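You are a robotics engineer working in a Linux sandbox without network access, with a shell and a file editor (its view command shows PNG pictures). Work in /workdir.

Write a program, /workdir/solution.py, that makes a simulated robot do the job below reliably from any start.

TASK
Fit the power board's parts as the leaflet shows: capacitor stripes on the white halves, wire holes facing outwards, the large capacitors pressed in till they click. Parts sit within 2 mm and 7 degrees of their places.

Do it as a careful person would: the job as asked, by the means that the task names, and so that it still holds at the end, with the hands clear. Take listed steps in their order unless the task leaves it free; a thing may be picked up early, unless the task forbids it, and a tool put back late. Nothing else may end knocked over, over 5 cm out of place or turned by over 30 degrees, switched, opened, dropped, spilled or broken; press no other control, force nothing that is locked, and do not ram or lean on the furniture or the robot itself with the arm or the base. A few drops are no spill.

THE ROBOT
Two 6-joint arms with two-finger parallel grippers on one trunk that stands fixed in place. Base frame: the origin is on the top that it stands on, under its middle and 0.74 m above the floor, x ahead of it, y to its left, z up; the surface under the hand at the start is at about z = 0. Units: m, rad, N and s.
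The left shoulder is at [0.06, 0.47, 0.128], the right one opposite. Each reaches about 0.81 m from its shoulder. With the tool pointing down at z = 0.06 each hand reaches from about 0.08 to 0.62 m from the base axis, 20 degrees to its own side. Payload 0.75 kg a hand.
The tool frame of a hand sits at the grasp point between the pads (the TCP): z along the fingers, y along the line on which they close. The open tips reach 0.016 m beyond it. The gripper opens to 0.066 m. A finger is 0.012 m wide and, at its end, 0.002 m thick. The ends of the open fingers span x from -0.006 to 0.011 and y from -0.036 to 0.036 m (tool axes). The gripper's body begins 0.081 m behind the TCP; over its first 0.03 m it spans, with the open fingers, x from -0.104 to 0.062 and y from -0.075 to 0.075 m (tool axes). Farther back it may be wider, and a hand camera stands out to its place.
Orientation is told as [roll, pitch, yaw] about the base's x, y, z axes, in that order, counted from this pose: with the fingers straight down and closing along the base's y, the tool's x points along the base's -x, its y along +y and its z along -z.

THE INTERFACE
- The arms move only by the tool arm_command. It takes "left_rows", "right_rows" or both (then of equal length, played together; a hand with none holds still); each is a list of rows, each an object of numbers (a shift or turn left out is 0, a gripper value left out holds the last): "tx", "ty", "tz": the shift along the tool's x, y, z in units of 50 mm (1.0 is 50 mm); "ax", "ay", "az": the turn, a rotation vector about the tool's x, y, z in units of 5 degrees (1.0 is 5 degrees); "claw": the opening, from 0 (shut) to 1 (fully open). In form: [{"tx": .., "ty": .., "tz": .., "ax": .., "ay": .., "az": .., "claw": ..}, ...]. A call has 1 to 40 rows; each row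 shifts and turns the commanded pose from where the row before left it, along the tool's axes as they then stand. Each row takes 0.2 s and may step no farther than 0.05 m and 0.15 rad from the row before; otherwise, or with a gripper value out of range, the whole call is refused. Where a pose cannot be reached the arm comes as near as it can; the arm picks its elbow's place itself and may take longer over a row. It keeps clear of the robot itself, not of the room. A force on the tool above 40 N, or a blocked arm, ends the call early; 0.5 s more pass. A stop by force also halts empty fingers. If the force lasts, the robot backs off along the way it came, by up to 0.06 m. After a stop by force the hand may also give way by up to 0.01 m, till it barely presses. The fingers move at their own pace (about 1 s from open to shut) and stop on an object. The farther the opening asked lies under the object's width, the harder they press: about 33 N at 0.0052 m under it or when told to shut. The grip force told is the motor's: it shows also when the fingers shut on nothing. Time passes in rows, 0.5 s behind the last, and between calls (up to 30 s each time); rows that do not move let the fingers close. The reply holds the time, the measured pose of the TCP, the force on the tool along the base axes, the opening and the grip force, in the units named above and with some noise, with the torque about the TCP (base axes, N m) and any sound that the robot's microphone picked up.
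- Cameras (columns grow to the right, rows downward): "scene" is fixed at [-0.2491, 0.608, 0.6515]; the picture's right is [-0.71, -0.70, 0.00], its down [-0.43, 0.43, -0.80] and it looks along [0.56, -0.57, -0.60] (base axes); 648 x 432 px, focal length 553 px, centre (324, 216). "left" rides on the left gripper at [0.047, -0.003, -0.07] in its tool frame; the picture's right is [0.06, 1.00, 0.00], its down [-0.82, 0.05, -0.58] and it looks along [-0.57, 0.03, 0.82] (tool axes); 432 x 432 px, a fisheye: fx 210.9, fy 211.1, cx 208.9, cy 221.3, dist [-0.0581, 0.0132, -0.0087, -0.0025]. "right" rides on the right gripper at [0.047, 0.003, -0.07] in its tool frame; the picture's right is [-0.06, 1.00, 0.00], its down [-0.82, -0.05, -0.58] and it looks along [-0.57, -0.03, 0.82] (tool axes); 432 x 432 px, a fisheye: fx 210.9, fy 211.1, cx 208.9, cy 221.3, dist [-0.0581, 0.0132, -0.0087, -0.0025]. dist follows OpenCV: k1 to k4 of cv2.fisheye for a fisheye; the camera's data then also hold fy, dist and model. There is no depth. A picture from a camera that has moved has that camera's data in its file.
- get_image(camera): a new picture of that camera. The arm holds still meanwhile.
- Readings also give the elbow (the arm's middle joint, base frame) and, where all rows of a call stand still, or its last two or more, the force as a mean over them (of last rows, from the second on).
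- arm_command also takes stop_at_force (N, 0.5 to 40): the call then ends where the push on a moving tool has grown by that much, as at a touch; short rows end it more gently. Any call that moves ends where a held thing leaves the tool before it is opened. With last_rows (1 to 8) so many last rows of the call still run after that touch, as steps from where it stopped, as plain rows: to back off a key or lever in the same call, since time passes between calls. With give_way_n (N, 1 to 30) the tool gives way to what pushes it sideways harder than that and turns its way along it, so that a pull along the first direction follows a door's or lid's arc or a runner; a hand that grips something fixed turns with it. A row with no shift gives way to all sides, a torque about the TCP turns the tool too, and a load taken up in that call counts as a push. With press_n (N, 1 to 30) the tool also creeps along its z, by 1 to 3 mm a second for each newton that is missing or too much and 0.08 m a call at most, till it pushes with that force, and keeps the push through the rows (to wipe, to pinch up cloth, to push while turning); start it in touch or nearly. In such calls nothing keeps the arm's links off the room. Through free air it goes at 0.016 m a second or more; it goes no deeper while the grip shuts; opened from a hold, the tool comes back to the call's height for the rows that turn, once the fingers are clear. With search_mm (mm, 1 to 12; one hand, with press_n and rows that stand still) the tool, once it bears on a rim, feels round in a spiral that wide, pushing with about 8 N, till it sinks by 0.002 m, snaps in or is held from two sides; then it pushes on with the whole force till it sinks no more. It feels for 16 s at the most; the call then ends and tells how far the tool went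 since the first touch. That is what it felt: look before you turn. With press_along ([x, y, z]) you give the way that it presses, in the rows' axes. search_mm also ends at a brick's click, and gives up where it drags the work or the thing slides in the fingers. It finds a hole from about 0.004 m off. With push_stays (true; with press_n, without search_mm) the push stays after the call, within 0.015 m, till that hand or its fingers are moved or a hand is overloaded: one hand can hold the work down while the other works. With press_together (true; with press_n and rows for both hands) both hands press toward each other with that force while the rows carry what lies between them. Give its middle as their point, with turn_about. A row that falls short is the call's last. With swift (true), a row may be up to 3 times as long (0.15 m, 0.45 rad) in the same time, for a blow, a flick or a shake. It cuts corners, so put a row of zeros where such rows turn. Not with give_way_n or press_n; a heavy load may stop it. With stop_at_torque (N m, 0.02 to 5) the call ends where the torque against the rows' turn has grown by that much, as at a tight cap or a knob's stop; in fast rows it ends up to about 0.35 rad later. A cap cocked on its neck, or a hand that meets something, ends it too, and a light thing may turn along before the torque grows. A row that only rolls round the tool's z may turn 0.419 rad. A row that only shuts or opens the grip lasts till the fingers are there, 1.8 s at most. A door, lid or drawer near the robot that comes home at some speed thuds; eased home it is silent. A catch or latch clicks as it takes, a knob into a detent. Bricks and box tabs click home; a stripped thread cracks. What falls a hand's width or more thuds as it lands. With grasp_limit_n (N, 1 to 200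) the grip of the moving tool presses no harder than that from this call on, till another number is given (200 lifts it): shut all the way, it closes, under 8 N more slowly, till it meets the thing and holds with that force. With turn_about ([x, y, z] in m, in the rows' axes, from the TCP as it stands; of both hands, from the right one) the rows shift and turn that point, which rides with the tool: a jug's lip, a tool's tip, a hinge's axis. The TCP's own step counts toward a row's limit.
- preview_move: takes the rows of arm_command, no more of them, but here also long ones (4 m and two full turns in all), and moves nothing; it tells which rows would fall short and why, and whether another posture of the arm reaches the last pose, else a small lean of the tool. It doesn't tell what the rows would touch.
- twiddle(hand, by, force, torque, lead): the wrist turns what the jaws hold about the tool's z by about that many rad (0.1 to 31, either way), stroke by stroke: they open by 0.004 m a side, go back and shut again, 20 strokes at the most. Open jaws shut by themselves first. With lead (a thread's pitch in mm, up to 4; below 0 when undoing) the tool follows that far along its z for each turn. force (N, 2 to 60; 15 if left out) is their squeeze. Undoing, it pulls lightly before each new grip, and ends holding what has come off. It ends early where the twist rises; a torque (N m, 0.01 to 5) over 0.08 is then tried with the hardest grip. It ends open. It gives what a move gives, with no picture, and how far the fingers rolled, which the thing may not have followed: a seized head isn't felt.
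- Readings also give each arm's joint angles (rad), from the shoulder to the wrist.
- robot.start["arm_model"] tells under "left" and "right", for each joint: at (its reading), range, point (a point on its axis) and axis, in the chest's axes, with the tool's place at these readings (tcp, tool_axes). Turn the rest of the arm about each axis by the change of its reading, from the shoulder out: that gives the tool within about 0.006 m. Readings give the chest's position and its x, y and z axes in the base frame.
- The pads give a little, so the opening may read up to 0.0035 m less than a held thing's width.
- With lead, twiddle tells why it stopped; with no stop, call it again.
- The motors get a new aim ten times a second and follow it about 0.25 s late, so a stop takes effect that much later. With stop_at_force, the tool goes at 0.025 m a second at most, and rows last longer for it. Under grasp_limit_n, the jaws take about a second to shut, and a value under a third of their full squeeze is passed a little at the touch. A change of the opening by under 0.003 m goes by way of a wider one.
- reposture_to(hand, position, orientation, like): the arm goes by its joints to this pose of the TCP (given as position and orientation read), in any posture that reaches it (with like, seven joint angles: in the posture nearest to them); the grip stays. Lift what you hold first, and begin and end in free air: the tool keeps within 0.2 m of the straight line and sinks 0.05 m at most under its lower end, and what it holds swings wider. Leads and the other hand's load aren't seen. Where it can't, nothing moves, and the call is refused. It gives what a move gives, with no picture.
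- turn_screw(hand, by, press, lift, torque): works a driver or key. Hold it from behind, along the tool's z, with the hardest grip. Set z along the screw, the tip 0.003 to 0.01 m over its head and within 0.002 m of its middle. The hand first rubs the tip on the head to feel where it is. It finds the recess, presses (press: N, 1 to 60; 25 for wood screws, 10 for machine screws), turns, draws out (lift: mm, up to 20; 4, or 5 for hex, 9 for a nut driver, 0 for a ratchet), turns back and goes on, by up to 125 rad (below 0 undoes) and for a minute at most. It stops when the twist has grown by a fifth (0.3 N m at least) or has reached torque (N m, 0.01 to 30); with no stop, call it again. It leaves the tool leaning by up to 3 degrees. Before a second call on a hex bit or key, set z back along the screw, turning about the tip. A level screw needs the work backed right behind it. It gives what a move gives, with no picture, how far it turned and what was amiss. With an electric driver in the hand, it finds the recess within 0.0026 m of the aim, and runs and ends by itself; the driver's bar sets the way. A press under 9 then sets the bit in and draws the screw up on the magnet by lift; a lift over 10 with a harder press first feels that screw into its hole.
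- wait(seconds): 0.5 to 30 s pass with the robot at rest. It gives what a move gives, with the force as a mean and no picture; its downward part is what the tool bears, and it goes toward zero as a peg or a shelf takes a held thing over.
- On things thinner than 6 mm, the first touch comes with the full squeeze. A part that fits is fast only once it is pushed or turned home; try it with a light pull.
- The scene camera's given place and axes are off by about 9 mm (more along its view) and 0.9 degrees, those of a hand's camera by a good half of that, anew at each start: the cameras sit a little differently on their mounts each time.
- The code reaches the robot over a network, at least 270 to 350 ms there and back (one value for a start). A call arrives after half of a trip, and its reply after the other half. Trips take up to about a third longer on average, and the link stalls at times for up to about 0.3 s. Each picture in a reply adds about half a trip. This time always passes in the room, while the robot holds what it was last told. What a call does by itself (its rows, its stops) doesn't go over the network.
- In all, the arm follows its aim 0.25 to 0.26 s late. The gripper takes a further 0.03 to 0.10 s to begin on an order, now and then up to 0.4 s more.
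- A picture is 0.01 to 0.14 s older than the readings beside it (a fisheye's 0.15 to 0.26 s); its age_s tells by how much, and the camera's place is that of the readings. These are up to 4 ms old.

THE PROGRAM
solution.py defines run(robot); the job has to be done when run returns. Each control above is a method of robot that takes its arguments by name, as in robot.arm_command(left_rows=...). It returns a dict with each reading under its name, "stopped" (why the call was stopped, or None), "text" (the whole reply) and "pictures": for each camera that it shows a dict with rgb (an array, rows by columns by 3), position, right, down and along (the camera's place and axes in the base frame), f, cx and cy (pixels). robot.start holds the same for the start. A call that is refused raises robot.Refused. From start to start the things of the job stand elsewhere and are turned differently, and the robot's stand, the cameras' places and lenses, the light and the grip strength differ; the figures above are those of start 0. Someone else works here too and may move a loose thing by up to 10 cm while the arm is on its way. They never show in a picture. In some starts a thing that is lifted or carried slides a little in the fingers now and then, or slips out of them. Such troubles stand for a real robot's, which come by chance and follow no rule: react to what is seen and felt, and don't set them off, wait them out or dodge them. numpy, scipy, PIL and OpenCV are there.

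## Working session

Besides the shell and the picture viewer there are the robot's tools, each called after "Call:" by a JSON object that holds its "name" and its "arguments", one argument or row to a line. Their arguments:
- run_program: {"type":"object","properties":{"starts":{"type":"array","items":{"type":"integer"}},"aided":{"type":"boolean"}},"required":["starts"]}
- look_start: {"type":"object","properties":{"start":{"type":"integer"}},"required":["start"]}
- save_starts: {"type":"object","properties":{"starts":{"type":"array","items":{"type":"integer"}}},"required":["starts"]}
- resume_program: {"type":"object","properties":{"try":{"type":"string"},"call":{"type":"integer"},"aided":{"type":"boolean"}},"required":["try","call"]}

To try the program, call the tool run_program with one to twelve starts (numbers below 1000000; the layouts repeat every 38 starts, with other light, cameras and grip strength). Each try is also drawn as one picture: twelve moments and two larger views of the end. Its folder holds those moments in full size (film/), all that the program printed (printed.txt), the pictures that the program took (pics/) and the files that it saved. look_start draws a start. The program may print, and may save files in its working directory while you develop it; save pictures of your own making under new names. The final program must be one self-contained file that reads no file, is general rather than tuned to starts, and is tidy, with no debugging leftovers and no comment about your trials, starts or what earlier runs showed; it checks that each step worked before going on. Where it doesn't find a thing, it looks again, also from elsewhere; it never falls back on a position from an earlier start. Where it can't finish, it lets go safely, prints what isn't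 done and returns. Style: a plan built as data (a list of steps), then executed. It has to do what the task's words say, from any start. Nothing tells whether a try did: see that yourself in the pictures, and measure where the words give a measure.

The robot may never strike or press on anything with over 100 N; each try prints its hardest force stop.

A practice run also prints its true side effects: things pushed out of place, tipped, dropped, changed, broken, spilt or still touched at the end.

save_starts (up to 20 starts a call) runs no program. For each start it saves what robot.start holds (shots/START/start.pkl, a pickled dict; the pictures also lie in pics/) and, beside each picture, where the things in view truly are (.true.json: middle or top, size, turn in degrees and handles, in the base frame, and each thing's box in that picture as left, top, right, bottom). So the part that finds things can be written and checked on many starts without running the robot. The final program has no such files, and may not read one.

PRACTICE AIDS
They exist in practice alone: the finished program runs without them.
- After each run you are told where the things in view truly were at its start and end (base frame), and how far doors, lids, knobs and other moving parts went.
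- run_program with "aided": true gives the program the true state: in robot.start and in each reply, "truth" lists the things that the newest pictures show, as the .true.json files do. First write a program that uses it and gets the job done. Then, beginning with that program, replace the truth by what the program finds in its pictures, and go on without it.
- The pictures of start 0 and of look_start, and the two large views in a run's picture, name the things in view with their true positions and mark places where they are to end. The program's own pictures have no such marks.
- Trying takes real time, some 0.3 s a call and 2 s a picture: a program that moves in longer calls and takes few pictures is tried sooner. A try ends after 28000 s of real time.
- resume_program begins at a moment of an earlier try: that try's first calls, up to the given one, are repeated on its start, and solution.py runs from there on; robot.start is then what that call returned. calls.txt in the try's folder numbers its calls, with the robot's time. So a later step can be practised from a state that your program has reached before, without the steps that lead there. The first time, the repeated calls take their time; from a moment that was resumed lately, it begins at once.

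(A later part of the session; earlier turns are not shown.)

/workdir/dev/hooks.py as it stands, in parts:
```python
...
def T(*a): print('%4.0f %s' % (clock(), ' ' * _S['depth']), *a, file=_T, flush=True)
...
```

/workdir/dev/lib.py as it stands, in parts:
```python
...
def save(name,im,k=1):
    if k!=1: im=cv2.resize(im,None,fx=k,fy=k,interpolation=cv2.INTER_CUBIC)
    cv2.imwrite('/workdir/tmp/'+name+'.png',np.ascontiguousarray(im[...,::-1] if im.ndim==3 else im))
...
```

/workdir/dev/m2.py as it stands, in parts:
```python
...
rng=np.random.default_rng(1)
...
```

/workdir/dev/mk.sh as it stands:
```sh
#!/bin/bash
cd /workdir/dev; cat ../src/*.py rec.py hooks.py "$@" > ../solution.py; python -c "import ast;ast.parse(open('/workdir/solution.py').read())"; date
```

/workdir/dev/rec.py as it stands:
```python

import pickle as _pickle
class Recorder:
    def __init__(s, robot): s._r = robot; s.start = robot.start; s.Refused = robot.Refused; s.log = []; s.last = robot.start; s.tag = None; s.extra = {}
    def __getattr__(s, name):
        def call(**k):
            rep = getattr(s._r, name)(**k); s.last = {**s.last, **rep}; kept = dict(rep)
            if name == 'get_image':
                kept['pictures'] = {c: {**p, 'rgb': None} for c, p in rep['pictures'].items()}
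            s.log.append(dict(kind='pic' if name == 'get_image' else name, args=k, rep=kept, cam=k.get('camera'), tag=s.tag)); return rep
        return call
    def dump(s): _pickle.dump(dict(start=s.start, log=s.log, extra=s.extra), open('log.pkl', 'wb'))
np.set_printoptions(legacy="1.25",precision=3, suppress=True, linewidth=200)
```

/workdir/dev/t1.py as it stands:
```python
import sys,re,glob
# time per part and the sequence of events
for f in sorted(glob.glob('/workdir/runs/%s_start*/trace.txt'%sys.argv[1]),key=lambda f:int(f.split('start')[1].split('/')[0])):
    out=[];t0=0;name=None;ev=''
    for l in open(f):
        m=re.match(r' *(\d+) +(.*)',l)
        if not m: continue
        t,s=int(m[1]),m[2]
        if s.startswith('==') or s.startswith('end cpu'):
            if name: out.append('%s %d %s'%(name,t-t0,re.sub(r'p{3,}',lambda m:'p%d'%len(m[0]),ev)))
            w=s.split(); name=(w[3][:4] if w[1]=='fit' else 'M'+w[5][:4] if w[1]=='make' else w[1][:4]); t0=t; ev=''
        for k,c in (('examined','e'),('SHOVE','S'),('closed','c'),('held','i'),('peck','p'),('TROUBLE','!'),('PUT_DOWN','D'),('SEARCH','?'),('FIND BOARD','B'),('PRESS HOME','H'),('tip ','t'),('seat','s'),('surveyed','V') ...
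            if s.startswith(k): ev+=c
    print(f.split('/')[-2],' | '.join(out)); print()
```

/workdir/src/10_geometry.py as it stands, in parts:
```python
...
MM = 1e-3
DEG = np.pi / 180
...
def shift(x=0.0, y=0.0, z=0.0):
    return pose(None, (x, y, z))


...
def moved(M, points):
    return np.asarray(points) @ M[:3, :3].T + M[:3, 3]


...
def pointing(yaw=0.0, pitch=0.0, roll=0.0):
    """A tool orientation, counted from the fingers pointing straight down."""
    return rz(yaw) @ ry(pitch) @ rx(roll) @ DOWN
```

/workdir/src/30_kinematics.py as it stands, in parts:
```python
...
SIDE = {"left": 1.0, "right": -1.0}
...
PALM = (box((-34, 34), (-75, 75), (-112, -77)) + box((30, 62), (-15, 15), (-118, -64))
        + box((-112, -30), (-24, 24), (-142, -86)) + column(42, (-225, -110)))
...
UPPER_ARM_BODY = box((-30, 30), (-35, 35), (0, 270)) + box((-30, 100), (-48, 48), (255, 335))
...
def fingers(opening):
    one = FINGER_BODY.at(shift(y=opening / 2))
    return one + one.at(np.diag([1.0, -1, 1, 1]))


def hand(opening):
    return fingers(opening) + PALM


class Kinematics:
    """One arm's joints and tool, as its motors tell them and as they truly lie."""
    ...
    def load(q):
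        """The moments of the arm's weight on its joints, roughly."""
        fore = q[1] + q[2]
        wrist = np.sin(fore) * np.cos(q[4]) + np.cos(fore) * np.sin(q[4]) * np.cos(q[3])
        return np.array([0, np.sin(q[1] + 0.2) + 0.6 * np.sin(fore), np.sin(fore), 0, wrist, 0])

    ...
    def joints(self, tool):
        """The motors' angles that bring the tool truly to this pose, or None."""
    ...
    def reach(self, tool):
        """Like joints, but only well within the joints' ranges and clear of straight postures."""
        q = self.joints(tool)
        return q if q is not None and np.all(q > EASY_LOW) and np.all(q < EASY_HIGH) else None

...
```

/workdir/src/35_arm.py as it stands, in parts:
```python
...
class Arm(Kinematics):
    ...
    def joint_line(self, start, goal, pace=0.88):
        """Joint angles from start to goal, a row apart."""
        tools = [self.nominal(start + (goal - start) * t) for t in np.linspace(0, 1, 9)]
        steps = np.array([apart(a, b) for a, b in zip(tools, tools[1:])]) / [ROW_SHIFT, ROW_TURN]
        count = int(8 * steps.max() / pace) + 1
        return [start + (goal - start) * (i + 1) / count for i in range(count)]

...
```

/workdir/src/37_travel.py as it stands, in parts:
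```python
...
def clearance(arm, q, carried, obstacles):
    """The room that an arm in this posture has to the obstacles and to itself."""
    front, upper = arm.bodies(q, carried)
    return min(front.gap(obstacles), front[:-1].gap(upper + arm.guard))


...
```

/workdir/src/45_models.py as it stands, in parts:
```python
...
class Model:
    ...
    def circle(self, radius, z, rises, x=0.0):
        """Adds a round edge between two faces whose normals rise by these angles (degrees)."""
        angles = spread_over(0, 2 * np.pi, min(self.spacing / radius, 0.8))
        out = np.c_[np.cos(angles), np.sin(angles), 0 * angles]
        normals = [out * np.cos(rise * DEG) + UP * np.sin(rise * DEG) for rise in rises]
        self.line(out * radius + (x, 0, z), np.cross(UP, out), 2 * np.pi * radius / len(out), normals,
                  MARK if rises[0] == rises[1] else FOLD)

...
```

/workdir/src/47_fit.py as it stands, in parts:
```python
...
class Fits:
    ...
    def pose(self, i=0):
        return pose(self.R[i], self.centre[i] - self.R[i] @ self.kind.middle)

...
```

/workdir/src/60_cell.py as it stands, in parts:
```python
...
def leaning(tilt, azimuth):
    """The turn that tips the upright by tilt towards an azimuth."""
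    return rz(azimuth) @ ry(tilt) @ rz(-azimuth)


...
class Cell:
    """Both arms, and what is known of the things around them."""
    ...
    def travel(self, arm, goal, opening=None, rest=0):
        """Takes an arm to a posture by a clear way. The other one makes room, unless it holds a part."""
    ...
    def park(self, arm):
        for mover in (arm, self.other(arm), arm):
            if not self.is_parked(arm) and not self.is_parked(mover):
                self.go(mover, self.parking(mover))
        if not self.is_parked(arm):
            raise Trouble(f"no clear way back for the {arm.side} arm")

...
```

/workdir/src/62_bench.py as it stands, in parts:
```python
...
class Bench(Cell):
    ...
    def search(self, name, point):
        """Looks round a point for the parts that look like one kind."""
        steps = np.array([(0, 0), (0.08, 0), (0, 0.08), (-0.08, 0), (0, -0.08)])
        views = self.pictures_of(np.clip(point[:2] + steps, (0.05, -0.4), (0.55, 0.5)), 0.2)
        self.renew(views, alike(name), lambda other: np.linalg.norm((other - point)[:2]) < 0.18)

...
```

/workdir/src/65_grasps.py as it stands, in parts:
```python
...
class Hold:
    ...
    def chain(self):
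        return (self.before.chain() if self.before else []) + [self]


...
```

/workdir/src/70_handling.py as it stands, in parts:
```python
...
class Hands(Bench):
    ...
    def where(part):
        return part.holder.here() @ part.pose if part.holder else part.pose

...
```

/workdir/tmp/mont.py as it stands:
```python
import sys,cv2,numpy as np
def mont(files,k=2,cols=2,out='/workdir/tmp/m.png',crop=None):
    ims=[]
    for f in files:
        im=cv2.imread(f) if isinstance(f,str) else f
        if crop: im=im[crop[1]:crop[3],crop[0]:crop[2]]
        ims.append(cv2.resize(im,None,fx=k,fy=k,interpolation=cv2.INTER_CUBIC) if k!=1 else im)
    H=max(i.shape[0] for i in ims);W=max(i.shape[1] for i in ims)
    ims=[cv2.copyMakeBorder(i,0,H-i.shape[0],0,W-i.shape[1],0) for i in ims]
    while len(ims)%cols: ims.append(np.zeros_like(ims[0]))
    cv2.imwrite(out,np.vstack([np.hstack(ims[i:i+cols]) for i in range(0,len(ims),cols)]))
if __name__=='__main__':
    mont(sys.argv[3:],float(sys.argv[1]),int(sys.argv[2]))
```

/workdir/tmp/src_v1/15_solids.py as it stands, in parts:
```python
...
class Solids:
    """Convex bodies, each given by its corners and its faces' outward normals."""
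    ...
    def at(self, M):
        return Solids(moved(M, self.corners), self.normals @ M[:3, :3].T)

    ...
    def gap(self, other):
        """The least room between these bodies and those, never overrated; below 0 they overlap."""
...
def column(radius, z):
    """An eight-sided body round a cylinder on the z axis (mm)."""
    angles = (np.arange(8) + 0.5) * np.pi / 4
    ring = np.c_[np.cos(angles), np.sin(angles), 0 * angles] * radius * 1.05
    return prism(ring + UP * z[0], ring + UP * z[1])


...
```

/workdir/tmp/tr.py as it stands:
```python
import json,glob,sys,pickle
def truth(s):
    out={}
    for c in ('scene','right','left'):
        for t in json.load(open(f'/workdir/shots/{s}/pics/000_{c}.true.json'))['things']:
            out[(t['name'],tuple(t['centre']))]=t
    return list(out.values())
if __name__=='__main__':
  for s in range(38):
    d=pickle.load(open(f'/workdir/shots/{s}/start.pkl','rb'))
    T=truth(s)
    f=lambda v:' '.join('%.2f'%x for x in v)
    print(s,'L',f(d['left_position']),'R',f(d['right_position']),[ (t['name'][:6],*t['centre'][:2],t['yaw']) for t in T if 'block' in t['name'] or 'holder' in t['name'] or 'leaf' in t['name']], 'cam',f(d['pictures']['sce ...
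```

```bash
cd /workdir; grep -n "fell short" runs/025_start1/trace.txt | head -3; grep -n "screw terminal" runs/025_start1/trace.txt | head -20; cd dev; python t1.py 025
```

```text
44: 441  TROUBLE the left arm fell short of its aim ['shove', 'travel', 'go', 'follow']
48: 458  TROUBLE the left arm fell short of its aim ['shove', 'travel', 'go', 'follow']
52: 474  TROUBLE the left arm fell short of its aim ['shove', 'travel', 'go', 'follow']
40: 419  == fit the screw terminal at (-80, -52) mm of the board cpu 121
41: 433  examined screw terminal 0.38 -> screw terminal [212. 447.   4.] t90 foot -1.5 0.71 true [214. 451.   6.] t90
43: 433  SHOVE screw terminal
45: 450  examined screw terminal 0.71 -> screw terminal [212. 447.   4.] t90 foot -1.4 0.70 true [214. 451.   6.] t90
47: 450  SHOVE screw terminal
49: 466  examined screw terminal 0.70 -> screw terminal [212. 447.   4.] t90 foot -1.6 0.70 true [214. 451.   6.] t90
51: 466  SHOVE screw terminal
53: 483  examined screw terminal 0.70 -> screw terminal [212. 447.   4.] t90 foot -1.4 0.71 true [214. 451.   6.] t90
55: 483  SHOVE screw terminal
57: 500  examined screw terminal 0.71 -> screw terminal [212. 447.   4.] t90 foot -1.4 0.70 true [214. 451.   6.] t90
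59: 500  SHOVE screw terminal
61: 516  examined screw terminal 0.70 -> screw terminal [212. 447.   5.] t90 foot -1.3 0.70 true [214. 451.   6.] t90
63: 516  SHOVE screw terminal
65: 533  examined screw terminal 0.70 -> screw terminal [212. 447.   4.] t91 foot -1.5 0.71 true [214. 451.   6.] t90
67: 533  SHOVE screw terminal
69: 549  examined screw terminal 0.71 -> screw terminal [212. 446.   5.] t90 foot -1.3 0.69 true [214. 451.   6.] t90
71: 549  SHOVE screw terminal
73: 561  == fit the screw terminal at (-38, -52) mm of the board cpu 146
74: 566  examined screw terminal 0.69 -> screw terminal [212. 447.   5.] t90 foot -1.4 0.70 true [214. 451.   6.] t90
76: 566  SHOVE screw terminal
025_start1 find 112  | find 64 V | film 159 eSeccips | buzz 82 ecips | scre 142 eS!eS!eS!eS!eS!eS!eS!eS! | scre 132 eS!eS!eS!eS!eS!eS!eS!eS! | chok 93 ecips | smal 113 eccipps | smal 116 eccips | powe 96 ecipss | powe 91 ecips | powe 91 ecttips | tran 85 ecips | heat 114 eccips | larg 158 eccippssHs | larg 254 ecciccippssHs | look 23 ssssssssssss | Mscre 76 eS!eS!eS!eS! | Mscre 66 eS!eS!eS!eS! | Msmal 20 ss | Msmal 20 ss | Mlarg 19 ss | draw 4 

025_start2 find 110  | find 57 V | film 125 eccips | buzz 463 eciDecc!?eciDec!?eccips | scre 136 eS!eS!eS!eS!eS!eS!eS!eS! | scre 130 eS!eS!eS!eS!eS!eS!eS!eS! | chok 78 ecips | smal 108 eccipps | smal 325 eVeectttiDeccips | powe 158 ectiips | powe 154 ecip3ips | powe 89 ecip3s | tran 229 eci!?eccips | heat 286 eccip12!Bips | larg 160 ecciips | larg 118 eccips | look 24 ssssssssssss | Mscre 131 eccip3s | Mscre 27 ec | draw 12 D

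025_start3 find 113  | find 61 V | film 139 eccips | buzz 105 ecipps | scre 150 eeSeccips | scre 203 Veccips | chok 96 ecips | smal 101 eccips | smal 117 eccips | powe 142 eSeccips | powe 93 ecips | powe 286 ec!?eSecciippss | tran 95 ecips | heat 226 ecc!?eccips | larg 212 ecciiips | larg 120 eccips | look 27 ssssssssssssss | Mpowe 10 s | draw 4 

025_start4 find 112  | find 60 V | film 114 ectips | buzz 101 ecips | scre 124 eccips | scre 109 eccips | chok 84 ecips | smal 100 eccips | smal 108 eccips | powe 88 ecips | powe 98 ecips | powe 77 ecips | tran 90 ecips | heat 382 ect!ectt!ect!ect!ectt!ect!ectt!eSe! | larg 115 eccips | larg 245 ectticicips | look 27 sssssssssssss | Mheat 320 eec!?e!e!eSeeee?ee! | draw 0 

025_start5 find 116  | find 62 V | film 145 eccips | buzz 518 eciDeccciDeciciDecci!ip4s | scre 124 eccips | scre 124 eccips | chok 172 ecciips | smal 189 ectiDeccips | smal 153 ecciips | powe 89 ecips | powe 204 ec!?eccips | powe 102 ectipps | tran 83 ecips | heat 255 ecc!?eccips | larg 161 eeccips | larg 476 eSeS!eeee?eeVeccip12! | draw 12 D

025_start7 find 116  | find 64 V | film 147 eccips | buzz 279 ecic!icips | scre 129 eccips | scre 288 ecccipss!Becip3s | chok 90 ecips | smal 100 eccips | smal 205 ecciccips | powe 100 eccips | powe 181 ecciips | powe 170 eciiips | tran 106 ecips | heat 133 eccips | larg 129 eccips | larg 140 eccips | look 26 ssssssssssssss | draw 10 

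025_start8 find 114  | find 66 V | film 153 eccips | buzz 308 eciDeciDecccips | scre 115 eccips | scre 160 ecccips | chok 100 ecips | smal 118 eccips | smal 174 ecccips | powe 115 ecips | powe 91 ecips | powe 102 ecipss | tran 104 ecips | heat 240 ecciccips | larg 134 eccips | larg 136 eccips | look 23 ssssssssssssss | Mpowe 19 s | Mtran 16 s | draw 4 

025_start10 find 113  | find 59 V | film 133 eccips | buzz 568 ecciDeciDe!eeeee?eciDeciDeccips | scre 116 eccips | scre 239 ecc!?eSeccips | chok 127 eccips | smal 115 eccips | smal 116 eccips | powe 92 ecips | powe 196 eciiips | powe 103 ecip3s | tran 185 eciccipss | heat 123 eccips | larg 114 eccips | larg 293 eccip12!Bips | look 26 ssssssssssssss | Msmal 12 s | Mpowe 8 s | Mpowe 9 s | Mtran 8 s | draw 7 

025_start12 find 113  | find 66 V | film 159 eccipps | buzz 642 eciDeciDecc!iDecc!?eccicips | scre 133 eccips | scre 301 eSeccip6iips | chok 93 ecips | smal 299 eccip12!Bipss | smal 155 eccipps | powe 241 ecti!?ecips | powe 191 ecciips | powe 203 eSe!e!eccips | tran 77 ecips | heat 120 eccips | larg 107 eccip | draw 12 

025_start13 find 113  | find 62 V | film 180 ect!ecttips | buzz 343 eciDecic!icips | scre 134 eSeccips | scre 109 eccips | chok 86 ecips | smal 130 eccip3s | smal 117 eccips | powe 87 ecips | powe 81 ecips | powe 97 ecips | tran 116 e?ecips | heat 138 eccips | larg 296 ec!icicicipss | larg 137 eccipss | look 27 ssssssssssssss | draw 7 
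```

```bash
cd /workdir/dev; python k2.py 025_start1 left 425 445; python - <<'E'
import pickle
L=pickle.load(open('/workdir/runs/025_start1/log.pkl','rb'))
c=0
for i,e in enumerate(L['log']):
    c=e['rep'].get('clock',c)
    if 434<=c<=442 and e['kind']!='pic': print(i,e['kind'],e['rep']['text'][:900]); print()
E
```

```text
432.8 183 arm 10 [231.2 450.7  77.8] dq [ 0 -4 -3  6 -4 -3] F [2 0 2] M [ 0.06  0.06 -0.05] w65.9 
    pic left 184
439.9 185 arm 12 [200.4 427.8  91.6] dq [   9   34   72    5 -108   -5] F [0 0 3] M [0.08 0.12 0.  ] w0.0 
440.9 186 rep 0 [200.1 427.8  91.4] dq [ 0  0 -1  0  0  0] F [0 1 2] M [-0.03  0.01 -0.03] w0.0 
444.3 187 arm 13 [270.9 369.5 199.2] dq [  2  -3 -17  -3   5   7] F [-3  2 -3] M [-0.06 -0.14 -0.03] w0.0 
184 arm_command clock: 439.9
left_position: [0.2025, 0.4317, 0.0929]
left_orientation: [-0.25, 0.025, -1.607]
left_contact_force: [-0.2, 0.3, 3.0]
left_wrist_torque: [0.08, 0.12, 0.0]
left_grip_width: 0.0
left_grip_force: 18.6
left_joint angles: [0.23, -0.422, 0.0, 2.477, 0.024, 1.337, -1.382]
left_elbow: [-0.0069, 0.4861, 0.4262]
left hand out of reach, approached as far as the arm can: row 12 (row 12: the arm would meet the robot's body; short by 0.024 m and 0.0 rad)
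right_position: [0.2694, -0.3662, 0.1995]
right_orientation: [0.012, -0.002, 0.016]
right_contact_force: [3.1, 1.2, 0.9]
right_wrist_torque: [-0.05, 0.08, 0.01]
right_grip_width: 0.0659
right_grip_force: 0.0
right_joint angles: [0.45, -0.414, 0.0, 2.077, 0.01, 1.471, 0.433]
right_elbow: [-0.0001, -0.4991, 0.427]
left joints allow a turn about the tool's z of: [1.571, -4.363]
chest position: [0.0, 0.0, 0.128]
chest axes: [[1.0, 0.0, 0.0], 

185 reposture_to clock: 440.9
left_position: [0.2022, 0.4317, 0.0927]
left_orientation: [-0.251, 0.025, -1.607]
left_contact_force: [0.4, 0.8, 2.1]
left_wrist_torque: [-0.03, 0.01, -0.03]
left_grip_width: 0.0
left_grip_force: 18.7
left_joint angles: [0.23, -0.422, 0.0, 2.478, 0.024, 1.337, -1.382]
left_elbow: [-0.0069, 0.4861, 0.4262]
right_position: [0.2693, -0.3662, 0.1995]
right_orientation: [0.012, -0.004, 0.016]
right_contact_force: [3.3, 2.1, 1.2]
right_wrist_torque: [-0.02, 0.03, 0.02]
right_grip_width: 0.0659
right_grip_force: 0.1
right_joint angles: [0.45, -0.415, 0.0, 2.079, 0.01, 1.471, 0.433]
right_elbow: [-0.0001, -0.4991, 0.427]
chest position: [0.0, 0.0, 0.128]
chest axes: [[1.0, 0.0, 0.0], [0.0, 1.0, 0.0], [0.0, 0.0, 1.0]]
```

View /workdir/shots/1/pics/000_scene.png

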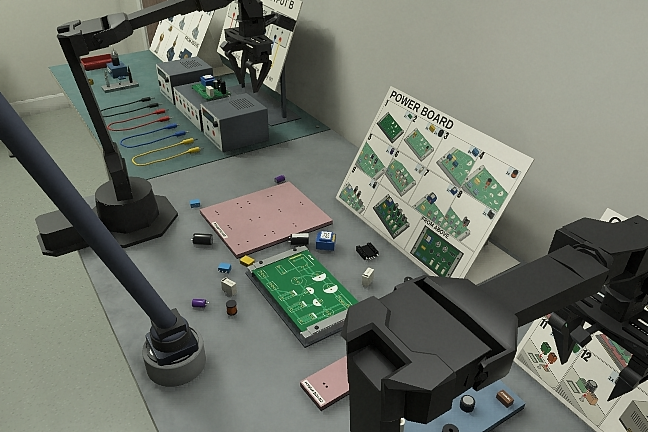

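```bash
cd /workdir/dev; python - <<'E'
import pickle,glob,re,collections
C=collections.Counter()
for f in sorted(glob.glob('/workdir/runs/02[2-5]_start*/log.pkl')):
    L=pickle.load(open(f,'rb'))
    for i,e in enumerate(L['log']):
        for l in e['rep']['text'].split('\n'):
            if 'out of reach' in l or 'would meet' in l: C[(f.split('/')[3],re.sub(r'[\d.]+','N',l)[:150])]+=1
for k,v in C.items(): print(v,k)
E
cat > q1.py <<'E'
def main(r):
    cell = Cell(r); rng = np.random.default_rng(0); out = []
    for arm in cell.arms: cell.park(arm)
    for arm in cell.arms:
        q0 = arm.joints(pose(pointing(), (0.3, 0.42 * SIDE[arm.side], 0.12))); cell.travel(arm, q0, rest=2)
        n = 0
        while n < (420 if arm.side == 'left' else 150):
            rad, az = rng.uniform(0.1, 0.26), rng.uniform(-1.7, 0.9) * SIDE[arm.side]
            p = arm.shoulder * [1, 1, 0] + [rad * np.cos(az), rad * np.sin(az), rng.choice([0.012, 0.012, 0.06, 0.06, 0.1, 0.15])]
            R = leaning(rng.uniform(0, 55) * DEG, rng.uniform(0, 6.28)) @ pointing(rng.uniform(-3.14, 3.14))
            q = arm.reach(pose(R, p))
            if q is None: continue
            room = clearance(arm, q, hand(0.03), Solids())
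            if not -0.025 < room < 0.035: continue
            n += 1; aim = arm.aim
            rows = arm.rows(arm.joint_line(arm.aim, q)); arm.aim = aim
            if len(rows) > 40: continue
            try: text = r.preview_move(**{arm.side + '_rows': rows})['text']
            except r.Refused as e: text = 'REFUSED %s' % e
            out.append((arm.side, q, room, len(rows), text))
        cell.park(arm)
    r.extra['probe'] = out
E
bash mk.sh q1.py
```

```text
1 ('022_start2', "left hand out of reach, approached as far as the arm can: row N (row N: the arm would meet the robot's body; short by N m and N rad)")
84 ('023_start27', "left hand would fall short: row N (row N: the arm would meet the robot's body; short by N m and N rad; no clear posture reaches the last pose from her")
24 ('025_start1', "left hand out of reach, approached as far as the arm can: row N (row N: the arm would meet the robot's body; short by N m and N rad)")
1 ('025_start1', 'right hand out of reach, approached as far as the arm can: row N (row N: the arm is stretched; short by N m and N rad)')
1 ('025_start10', "left hand out of reach, approached as far as the arm can: row N (row N: the arm would meet the robot's body; short by N m and N rad)")
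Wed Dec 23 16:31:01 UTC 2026
```

Call:
{"name": "run_program", "arguments": {
  "starts": [1],
  "aided": true
}}

```text
start 1: the program ran to its end; ended at 199 s after 578 calls; force stops 0; side effects: none; picture: runs/026_start1/film.png
truly, at the start (base frame, m): buzzer middle [0.464, -0.058, 0.01], turned -176.0 degrees; film capacitor middle [0.225, 0.18, 0.006], turned -68.0 degrees; screw terminal middle [0.171, 0.182, 0.006], turned 136.0 degrees; screw terminal middle [0.214, 0.451, 0.006], turned -14.0 degrees; choke middle [0.132, 0.058, 0.014], turned 97.0 degrees; small capacitor middle [0.09, 0.11, 0.008], turned 54.0 degrees; small capacitor middle [0.446, 0.439, 0.008], turned 98.0 degrees; power relay middle [0.259, -0.179, 0.023], turned 113.0 degrees; power relay middle [0.151, 0.114, 0.016], turned 21.0 degrees; power relay middle [0.4, -0.008, 0.016], turned 119.0 degrees; transformer middle [0.394, 0.139, 0.017], turned 140.0 degrees; heat sink middle [0.458, 0.07, 0.007], turned 173.0 degrees; large capacitor middle [0.168, 0.296, 0.013], turned 53.0 degrees; large capacitor middle [0.349, 0.182, 0.013], turned -119.0 degrees; clock module middle [0.409, -0.361, 0.017], turned -90.0 degrees; leaflet middle [0.589, -0.51, 0.133], turned -90.0 degrees
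truly, at the end (base frame, m): buzzer middle [0.464, -0.058, 0.01], turned -176.0 degrees; film capacitor middle [0.225, 0.18, 0.006], turned -68.0 degrees; screw terminal middle [0.171, 0.182, 0.006], turned 136.0 degrees; screw terminal middle [0.214, 0.451, 0.006], turned -14.0 degrees; choke middle [0.132, 0.058, 0.014], turned 97.0 degrees; small capacitor middle [0.09, 0.11, 0.008], turned 54.0 degrees; small capacitor middle [0.446, 0.439, 0.008], turned 98.0 degrees; power relay middle [0.259, -0.179, 0.023], turned 113.0 degrees; power relay middle [0.151, 0.114, 0.016], turned 21.0 degrees; power relay middle [0.4, -0.008, 0.016], turned 119.0 degrees; transformer middle [0.394, 0.139, 0.017], turned 140.0 degrees; heat sink middle [0.458, 0.07, 0.007], turned 173.0 degrees; large capacitor middle [0.168, 0.296, 0.013], turned 53.0 degrees; large capacitor middle [0.349, 0.182, 0.013], turned -119.0 degrees; spacer middle [0.235, -0.361, 0.025], turned -90.0 degrees; thumb nut middle [0.293, -0.361, 0.021], turned -90.0 degrees
```

```bash
cd /workdir/dev; cat > q2.py <<'E'
from lib import *
import re
L=pickle.load(open('/workdir/runs/026_start1/log.pkl','rb')); P=L['extra']['probe']
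K={h:Kinematics(h,L['start']) for h in SIDE}
import collections
C=collections.Counter(re.sub(r'[\d.]+','N',p[4])[:200] for p in P)
for k,v in C.most_common(8): print(v,k)
bad=np.array(['meet' in p[4] for p in P]); room=np.array([p[2] for p in P])
for lo in np.arange(-25,35,5): m=(room>=lo*MM)&(room<(lo+5)*MM); print(lo,m.sum(),bad[m].sum())
E
python q2.py
```

```text
373 every row is in reach
14 left hand would fall short: row N (row N: the arm would meet the robot's body; short by N m and N rad; no clear posture reaches the last pose from here; it does with the tool turned by [-N, N, N] rad 
13 left hand would fall short: row N, N (row N: the arm would meet the robot's body; short by N m and N rad; no clear posture reaches the last pose from here)
11 left hand would fall short: row N, N, N, N, N (row N: the arm would meet the robot's body; short by N m and N rad; no clear posture reaches the last pose from here)
9 left hand would fall short: row N, N (row N: the arm would meet the robot's body; short by N m and N rad; no clear posture reaches the last pose from here; it does with the tool turned by [N, N, N] ra
9 left hand would fall short: row N (row N: the arm would meet the robot's body; short by N m and N rad; no clear posture reaches the last pose from here; it does with the tool turned by [N, N, N] rad a
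9 left hand would fall short: row N, N, N (row N: the arm would meet the robot's body; short by N m and N rad; no clear posture reaches the last pose from here)
9 left hand would fall short: row N (row N: the arm would meet the robot's body; short by N m and N rad; no clear posture reaches the last pose from here; it does with the tool turned by [N, N, -N] rad 
-25 41 32
-20 57 44
-15 40 32
-10 40 22
-5 50 22
0 50 20
5 52 12
10 48 6
15 49 6
20 42 1
25 47 0
30 54 0
```

```bash
cd /workdir/dev; cat > q2.py <<'E'
from lib import *
import re
L=pickle.load(open('/workdir/runs/026_start1/log.pkl','rb')); P=L['extra']['probe']
K={h:Kinematics(h,L['start']) for h in SIDE}
D=[]
for side,q,room,n,text in P:
    m=re.search(r'fall short: row ([\d, ]+) \(',text)
    rows=[int(x) for x in m[1].split(',')] if m else []
    if rows and 'meet' not in text: continue
    last=n in rows
    if rows and not last: continue
    k=K[side]; T,F,U=k.chain(q); S=shift(*-k.shoulder*[1,1,0])
    D.append((last,S@T,S@F,S@U,q,room,side))
y=np.array([d[0] for d in D]); T=np.array([d[1] for d in D]); U=np.array([d[3] for d in D]); F=np.array([d[2] for d in D]); Q=np.array([d[4] for d in D])
print(len(D),y.sum())
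def best(v):
    o=np.argsort(v); err=np.cumsum(~y[o])+(y.sum()-np.cumsum(y[o])); i=err.argmin(); return err[i],v[o][i]
if __name__=='__main__':
    res=[]
    for x in np.arange(-100,61,20):
        for z in np.arange(-200,21,20):
            p=T[:,:3,:3]@(np.array([x,0,z])*MM)+T[:,:3,3]
            for top in (0.0,0.04,0.08,0.128,0.2,0.4):
                d=np.sqrt(p[:,0]**2+p[:,1]**2+np.maximum(p[:,2]-top,0)**2); res.append((*best(d),x,z,top))
    for r in sorted(res)[:12]: print(r)
    print('room',best(np.array([d[5] for d in D])))
    for j in range(6): print(j,best(Q[:,j]),best(-Q[:,j]))
E
python q2.py
```

```text
570 197
(np.int64(76), np.float64(0.17150501205201468), np.int64(0), np.int64(-40), 0.04)
(np.int64(77), np.float64(0.17878367206302193), np.int64(0), np.int64(-60), 0.04)
(np.int64(78), np.float64(0.19157146978786824), np.int64(0), np.int64(-60), 0.0)
(np.int64(80), np.float64(0.1810327552454418), np.int64(0), np.int64(-80), 0.04)
(np.int64(80), np.float64(0.18863708429549006), np.int64(-20), np.int64(-80), 0.04)
(np.int64(83), np.float64(0.18591171605003046), np.int64(0), np.int64(-40), 0.0)
(np.int64(83), np.float64(0.20500189610574), np.int64(-20), np.int64(-80), 0.0)
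(np.int64(88), np.float64(0.16876623833797413), np.int64(0), np.int64(-80), 0.08)
(np.int64(88), np.float64(0.19753859463669193), np.int64(-20), np.int64(-100), 0.04)
(np.int64(90), np.float64(0.16225195896533906), np.int64(0), np.int64(-60), 0.08)
(np.int64(90), np.float64(0.17826792850995118), np.int64(0), np.int64(-20), 0.0)
(np.int64(91), np.float64(0.1732556587042834), np.int64(-20), np.int64(-60), 0.04)
room (np.int64(111), np.float64(-0.006454558406414138))
0 (np.int64(198), np.float64(-1.4876156003906251)) (np.int64(197), np.float64(-2.0895371342395426))
1 (np.int64(196), np.float64(-1.1618109788733508)) (np.int64(198), np.float64(-0.37067985139423765))
2 (np.int64(198), np.float64(2.2147266927990428)) (np.int64(161), np.float64(-2.694506351268003))
3 (np.int64(195), np.float64(-1.7714386627989285)) (np.int64(196), np.float64(-1.6071214603191508))
4 (np.int64(195), np.float64(0.44325879406188823)) (np.int64(198), np.float64(-1.924164909184939))
5 (np.int64(196), np.float64(-2.949339134066131)) (np.int64(198), np.float64(-2.9552029499871377))
```

```bash
cd /workdir/dev; cat > q3.py <<'E'
from q2 import *
H={'fing':fingers(0.066),'rail':PALM[[0]],'cam':PALM[[1]],'motor':PALM[[2]],'wrist':PALM[[3]]}
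Solids.FAR=0.15
B={'plate':column(100,(0,16)),'col':column(68,(16,80)),'top':column(68,(80,158))}
feat={}
for hn,h in H.items():
    for bn,b in B.items(): feat[hn,bn]=np.array([h.at(t).gap(b) for t in T])
    feat[hn,'upper']=np.array([h.at(t).gap(UPPER_ARM_BODY.at(u)) for t,u in zip(T,U)])
for k,v in feat.items():
    print(k,best(v),'min good %.3f'%v[~y].min(),'bad below that',(v[y]<v[~y].min()).sum())
im=np.full((600,1200,3),255,np.uint8)
for d in D:
    p=moved(d[1],[0,0,-0.0]); s=SIDE[d[6]]
    cv2.circle(im,(int(100+p[0]*1200),int(250-s*p[1]*1200)),4 if d[6]=='left' else 2,(255,0,0) if d[0] else (0,160,0),-1)
    cv2.circle(im,(int(600+np.hypot(p[0],p[1])*2000),int(550-p[2]*3000+np.random.randn()*10)),3,(255,0,0) if d[0] else (0,160,0),-1)
save('m',im)
E
python q3.py
```

```text
570 197
('fing', 'plate') (np.int64(104), np.float64(0.029091725149993725)) min good 0.003 bad below that 31
('fing', 'col') (np.int64(72), np.float64(0.03390458900724862)) min good 0.007 bad below that 20
('fing', 'top') (np.int64(136), np.float64(0.030079138973853697)) min good -0.023 bad below that 1
('fing', 'upper') (np.int64(160), np.float64(0.05943832800422208)) min good 0.001 bad below that 0
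('rail', 'plate') (np.int64(193), np.float64(0.007048635209010001)) min good 0.011 bad below that 4
('rail', 'col') (np.int64(129), np.float64(0.0332412379428933)) min good 0.013 bad below that 25
('rail', 'top') (np.int64(124), np.float64(0.020242688854023)) min good -0.010 bad below that 14
('rail', 'upper') (np.int64(130), np.float64(0.05215365098353989)) min good 0.020 bad below that 8
('cam', 'plate') (np.int64(163), np.float64(0.07738407443869012)) min good 0.021 bad below that 1
('cam', 'col') (np.int64(151), np.float64(0.08256873599113354)) min good 0.012 bad below that 13
('cam', 'top') (np.int64(168), np.float64(0.03586883725437444)) min good -0.007 bad below that 2
('cam', 'upper') (np.int64(168), np.float64(0.051665101499195405)) min good 0.026 bad below that 8
('motor', 'plate') (np.int64(177), np.float64(0.08313300793618163)) min good 0.006 bad below that 2
('motor', 'col') (np.int64(161), np.float64(0.09368786355242834)) min good 0.000 bad below that 0
('motor', 'top') (np.int64(190), np.float64(0.017110536502244755)) min good -0.014 bad below that 0
('motor', 'upper') (np.int64(184), np.float64(0.04664014292643941)) min good 0.011 bad below that 8
('wrist', 'plate') (np.int64(193), np.float64(0.054867567606217485)) min good 0.041 bad below that 2
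('wrist', 'col') (np.int64(133), np.float64(0.05900116395124913)) min good 0.045 bad below that 36
('wrist', 'top') (np.int64(144), np.float64(0.04111053650224472)) min good -0.002 bad below that 3
('wrist', 'upper') (np.int64(134), np.float64(0.09332805558466668)) min good 0.030 bad below that 0
```

View /workdir/tmp/m.png

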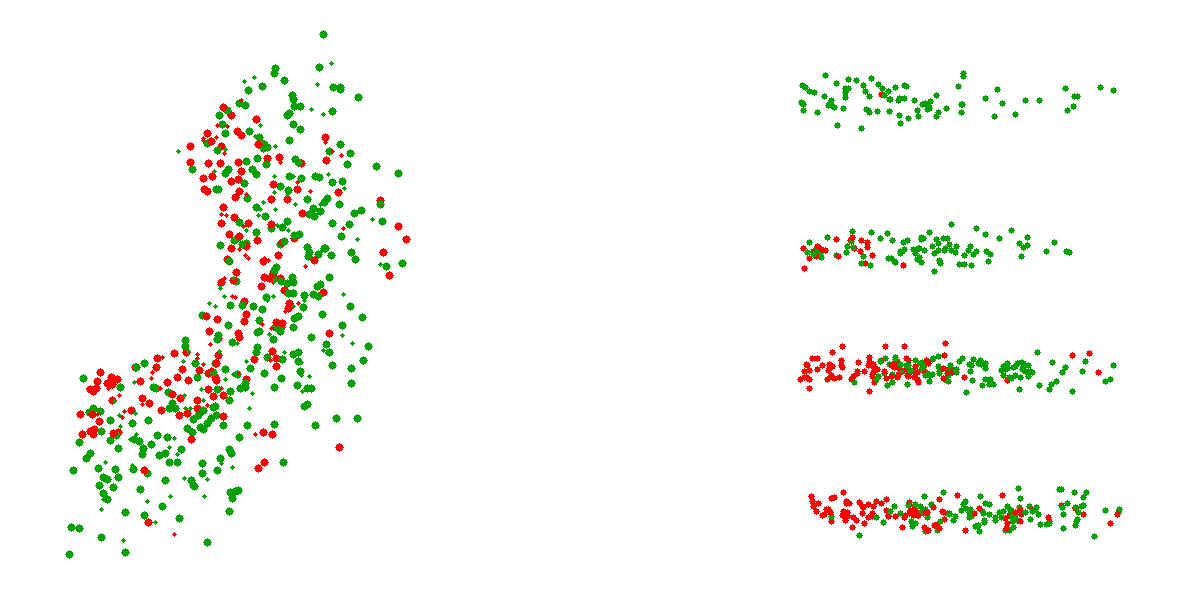

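```bash
cd /workdir/dev; cat > q4.py <<'E'
from q2 import *
from scipy.optimize import minimize
S=np.array([SIDE[d[6]] for d in D])
def pts(local): return (np.einsum('nij,kj->nki',T[:,:3,:3],local)+T[:,None,:3,3])
def model(x,kind):
    # hand: capsule along z from z0 to z1 with x offset; rail capsule along y
    t=np.linspace(0,1,6)[:,None]
    A=np.array([x[0],0,x[1]])*(1-t)+np.array([x[2],0,x[3]])*t; ra=x[4]*(1-t[:,0])+x[5]*t[:,0]
    B=np.array([[x[6],s*x[7],x[8]] for s in (-1,0,1)]); rb=np.full(3,x[9])
    C=np.array([[x[10],0,x[11]],[x[12],0,x[13]]]); rc=x[14:16]
    p=pts(np.vstack([A,B,C])); r=np.r_[ra,rb,rc]; p=p*np.c_[np.ones(len(S)),S,np.ones(len(S))][:,None]
    c=x[16:19]; h=abs(x[19:22])
    d=np.maximum(abs(p-c)-h,0); d=np.linalg.norm(d,axis=-1)-r-x[22]
    return d
def loss(x,kind,tau):
    d=model(x,kind); m=-tau*np.log(np.exp(np.clip(-d/tau,-50,50)).sum(1))
    return np.log1p(np.exp(np.clip(np.where(y,m,-m)/tau,-50,50))).sum()+((x-x0)**2).sum()*100
x0=np.array([0,0.005,0,-0.1,0.02,0.04, 0,0.05,-0.09,0.03, 0.045,-0.09,-0.08,-0.11,0.02,0.03, -0.02,0,0.03,0.05,0.03,0.01,0.08])
rng=np.random.default_rng(0)
for i in range(4):
    x=x0+rng.normal(size=len(x0))*0.008*(i>0)
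    for tau in (0.006,0.003,0.0015): x=minimize(lambda z:loss(z/100,0,tau),x*100,method='L-BFGS-B',options=dict(maxiter=150)).x/100
    m=model(x,0).min(1); print(((m<0)!=y).sum(),(x/MM).round(),np.bincount(model(x,0).argmin(1)[y],minlength=11),np.sort(m[(m<0)!=y]/MM).round(1))
E
time python q4.py
```

```text
570 197
44 [  10.  -18.   -3. -123.   -5.   75.   -1.   37.  -31.   38.   93.  -80. -147. -142.  -11.   16.    2.   -3.   64.   41.   36.   -0.   53.] [ 0  0  0  0  1 26 69  7 74  7 13] [-19.2 -13.4 -12.6  -9.2  -8.9  -8.8  -8.6  -5.8  -5.7  -5.6  -4.   -3.6  -3.1  -2.9  -2.8  -1.7  -1.6  -1.4  -1.1  -1.   -0.9  -0.8   0.7   1.    1.    1.2   1.8   2.2   2.4   2.4   2.7   3.    3.1
   3.6   3.9   4.    4.5   6.8   7.6   7.7   8.1   8.5  14.   29.7]
44 [  12.  -19.   -3. -123.   -7.   75.   -1.   37.  -31.   39.   98.  -78. -141. -140.  -13.   18.    4.   -3.   64.   39.   36.    0.   52.] [ 0  0  0  0  0 27 69  7 74  7 13] [-19.1 -13.3 -12.6  -9.2  -9.   -8.9  -8.7  -5.8  -5.7  -5.6  -4.   -3.6  -3.1  -2.8  -2.8  -1.7  -1.7  -1.5  -1.1  -1.   -0.9  -0.7   0.7   0.9   1.    1.2   1.8   2.1   2.4   2.4   2.8   3.    3.1
   3.6   3.9   4.    4.5   6.8   7.6   7.6   8.1   8.5  14.   29.7]
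44 [  11.  -21.   -3. -123.   -7.   74.   -1.   37.  -31.   38.   95.  -79. -147. -142.  -13.   16.    3.   -3.   64.   40.   36.   -0.   53.] [ 0  0  0  0  0 27 69  7 74  7 13] [-19.2 -13.4 -12.6  -9.3  -9.   -8.8  -8.6  -5.8  -5.6  -5.5  -3.9  -3.7  -3.1  -2.9  -2.7  -1.7  -1.7  -1.4  -1.1  -1.   -0.8  -0.7   0.7   1.    1.    1.2   1.8   2.2   2.4   2.4   2.8   3.    3.2
   3.6   3.9   4.    4.5   6.9   7.6   7.7   8.1   8.5  14.   29.7]
44 [   9.  -19.   -3. -122.  -11.   74.   -1.   37.  -30.   38.   96.  -79. -142. -142.  -13.   18.    4.   -3.   64.   39.   36.   -0.   53.] [ 0  0  0  0  0 27 69  7 74  7 13] [-19.2 -13.4 -12.5  -9.3  -9.1  -8.7  -8.5  -5.8  -5.6  -5.4  -4.   -3.6  -3.1  -3.   -2.6  -1.8  -1.7  -1.5  -1.   -0.9  -0.9  -0.3   0.7   0.8   0.9   1.3   1.8   2.2   2.4   2.4   2.9   3.    3.4
   3.5   3.9   4.    4.5   6.8   7.6   7.7   7.9   8.4  14.2  29.9]
real	1m1.978s
user	1m1.842s
sys	0m0.092s
```

```bash
cd /workdir/dev; cat > q5.py <<'E'
from q2 import *
from scipy.optimize import minimize
Solids.FAR=0.15
S=np.array([SIDE[d[6]] for d in D])
def cloud(s):
    c=s.corners.reshape(-1,16,3); out=[]
    for b in c:
        b=np.unique(b.round(5),axis=0); i,j=np.triu_indices(len(b)); out.append((b[i]+b[j])/2)
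    return np.unique(np.vstack(out).round(4),axis=0)
H={'tips':fingers(0.066)[[0,4]],'mid':fingers(0.066)[[1,5]],'root':fingers(0.066)[[2,3,6,7]],'rail':PALM[[0]],'cam':PALM[[1]],'motor':PALM[[2]],'wrist':PALM[[3]]}
C={k:(np.einsum('nij,kj->nki',T[:,:3,:3],cloud(h))+T[:,None,:3,3]) for k,h in H.items()}
def model(x):
    out=[]
    for n,(k,p) in enumerate(C.items()):
        e=np.stack([abs(p[...,0]-x[0])-x[1],abs(p[...,1])-x[2],p[...,2]-x[3]],-1)
        d=np.linalg.norm(np.maximum(e,0),axis=-1)+np.minimum(e.max(-1),0); out.append(d.min(1)-x[4+n])
    return np.array(out).T
def loss(x,tau):
    d=model(x); m=-tau*np.log(np.exp(np.clip(-d/tau,-50,50)).sum(1))
    return np.log1p(np.exp(np.clip(np.where(y,m,-m)/tau,-50,50))).sum()+((x-x0)**2).sum()*100
x0=np.array([0,0.07,0.07,0.08]+[0.03]*7); x=x0
for tau in (0.005,0.002): x=minimize(lambda z:loss(z/100,tau),x*100,method='L-BFGS-B',options=dict(maxiter=25)).x/100
m=model(x).min(1); print(((m<0)!=y).sum(),(x/MM).round(),np.bincount(model(x).argmin(1)[y],minlength=7),np.sort(m[(m<0)!=y]/MM).round(1))
for i in np.nonzero(((m<0)!=y)&(abs(m)>0.004))[0]: print(y[i],D[i][6],(T[i,:3,3]/MM).round(),T[i,:3,2].round(2),Q[i].round(2),(model(x)[i]/MM).round())
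E
time python q5.py
```

```text
570 197
41 [-23.  47.  20.  44.  -4.  92.  49.  77.  80.  74.  31.] [  0 145   0  17  19  16   0] [-21.3 -18.6 -17.1 -16.  -12.6  -9.4  -9.2  -8.   -8.   -6.6  -6.3  -3.4  -2.9  -2.6  -2.5  -2.   -1.9  -1.1  -1.   -0.4   0.    1.2   1.2   1.5   2.    2.2   2.5   3.    3.    3.2   3.4   3.5   3.7
   4.2   5.    5.4   5.5  10.6  19.1  23.2  33.3]
True left [115.  99. 100.] [-0.35  0.27 -0.9 ] [-0.24 -0.44  2.51 -0.36  1.37 -0.37] [ 97.   5.  65.  65.  76. 111. 155.]
True left [ -15. -154.   60.] [-0.17  0.25 -0.95] [ 1.48 -0.31  2.53  0.15  1.2  -1.98] [100.   5.  61.  56.  80.  93. 148.]
True left [101.  87. 100.] [ 0.27  0.15 -0.95] [-0.87 -1.01  2.74  0.12  1.12  2.89] [117.  19.  63.  50.  87.  29. 121.]
True left [  -8. -151.   60.] [-0.1  -0.03 -0.99] [ 1.49 -0.57  2.68  0.12  1.01  2.41] [108.   5.  49.  34.  87.  24. 119.]
False left [  41. -142.   12.] [-0.18  0.36 -0.92] [ 1.22 -0.06  2.54  0.06  1.07 -1.68] [ 87.  -8.  39.  30.  56.  77. 121.]
False left [123.  43.  12.] [-0.26  0.06 -0.96] [-0.18 -0.25  2.69 -0.13  0.96  0.06] [93. -1. 42. 23. -8. 83. 91.]
False left [ 117. -115.   12.] [ 0.19  0.24 -0.95] [ 1.12 -0.22  2.68 -0.37  0.87 -2.81] [125.  18.  57.  36.  86.  -9.  94.]
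False left [ 89.  88. 100.] [ 0.   -0.33 -0.94] [-1.05 -0.5   2.52  0.17  1.41 -1.53] [ 78.  -7.  65.  75.  70. 107. 158.]
False left [ 71. -75. 100.] [-0.68  0.2  -0.71] [ 0.5  -0.17  2.44  0.16  1.65 -2.37] [ 71.  -9.  69.  86.  68. 102. 162.]
True left [ 144. -154.   12.] [ 0.27 -0.14 -0.95] [ 0.94 -0.32  2.76 -0.31  0.44  1.94] [144.  26.  56.  11.  72.  66.  95.]
False right [ 96.  47. 100.] [-0.06  0.12 -0.99] [ 0.21 -0.82  2.65  0.13  1.35  1.86] [ 68. -21.  46.  57.  68.  69. 139.]
False right [70. 93. 12.] [-0.67 -0.1  -0.74] [ 0.5   0.09  2.54  0.25  1.23 -0.79] [ 75. -13.  40.  30.   2.  81. 102.]
True right [141.   9. 150.] [ 0.6  -0.17 -0.78] [ 1.11 -1.16  2.72 -0.66  1.47 -2.31] [143.  38.  80.  62. 115.  33. 136.]
False right [134. -34.  12.] [ 0.1  0.8 -0.6] [-1.03  0.19  2.58  0.54  1.24  2.45] [ 86. -16.  27.  16.  63.  -3.  84.]
True right [ 21. 135. 100.] [-0.04  0.3  -0.95] [ 1.21 -0.98  2.73  0.16  1.12  2.66] [123.  23.  66.  54.  96.  30. 124.]
True right [ 81.  87. 100.] [-0.47 -0.27 -0.84] [ 0.68 -0.28  2.43  0.09  1.56  0.09] [ 85.   4.  80.  94.  76. 117. 171.]
False right [ 29. 110. 100.] [-0.18 -0.31 -0.93] [ 1.21 -0.47  2.51  0.06  1.47 -1.67] [ 77.  -6.  69.  82.  73. 106. 162.]
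False right [100.  32. 100.] [-0.18  0.07 -0.98] [ 0.13 -0.69  2.61  0.09  1.4   1.82] [ 67. -19.  54.  67.  70.  80. 148.]
False right [127. 120.  12.] [ 0.13  0.07 -0.99] [ 0.81 -0.39  2.78 -0.08  0.62 -2.51] [126.   7.  40.  10.  78. -17.  80.]
real	0m19.011s
user	0m16.655s
sys	0m2.313s
```

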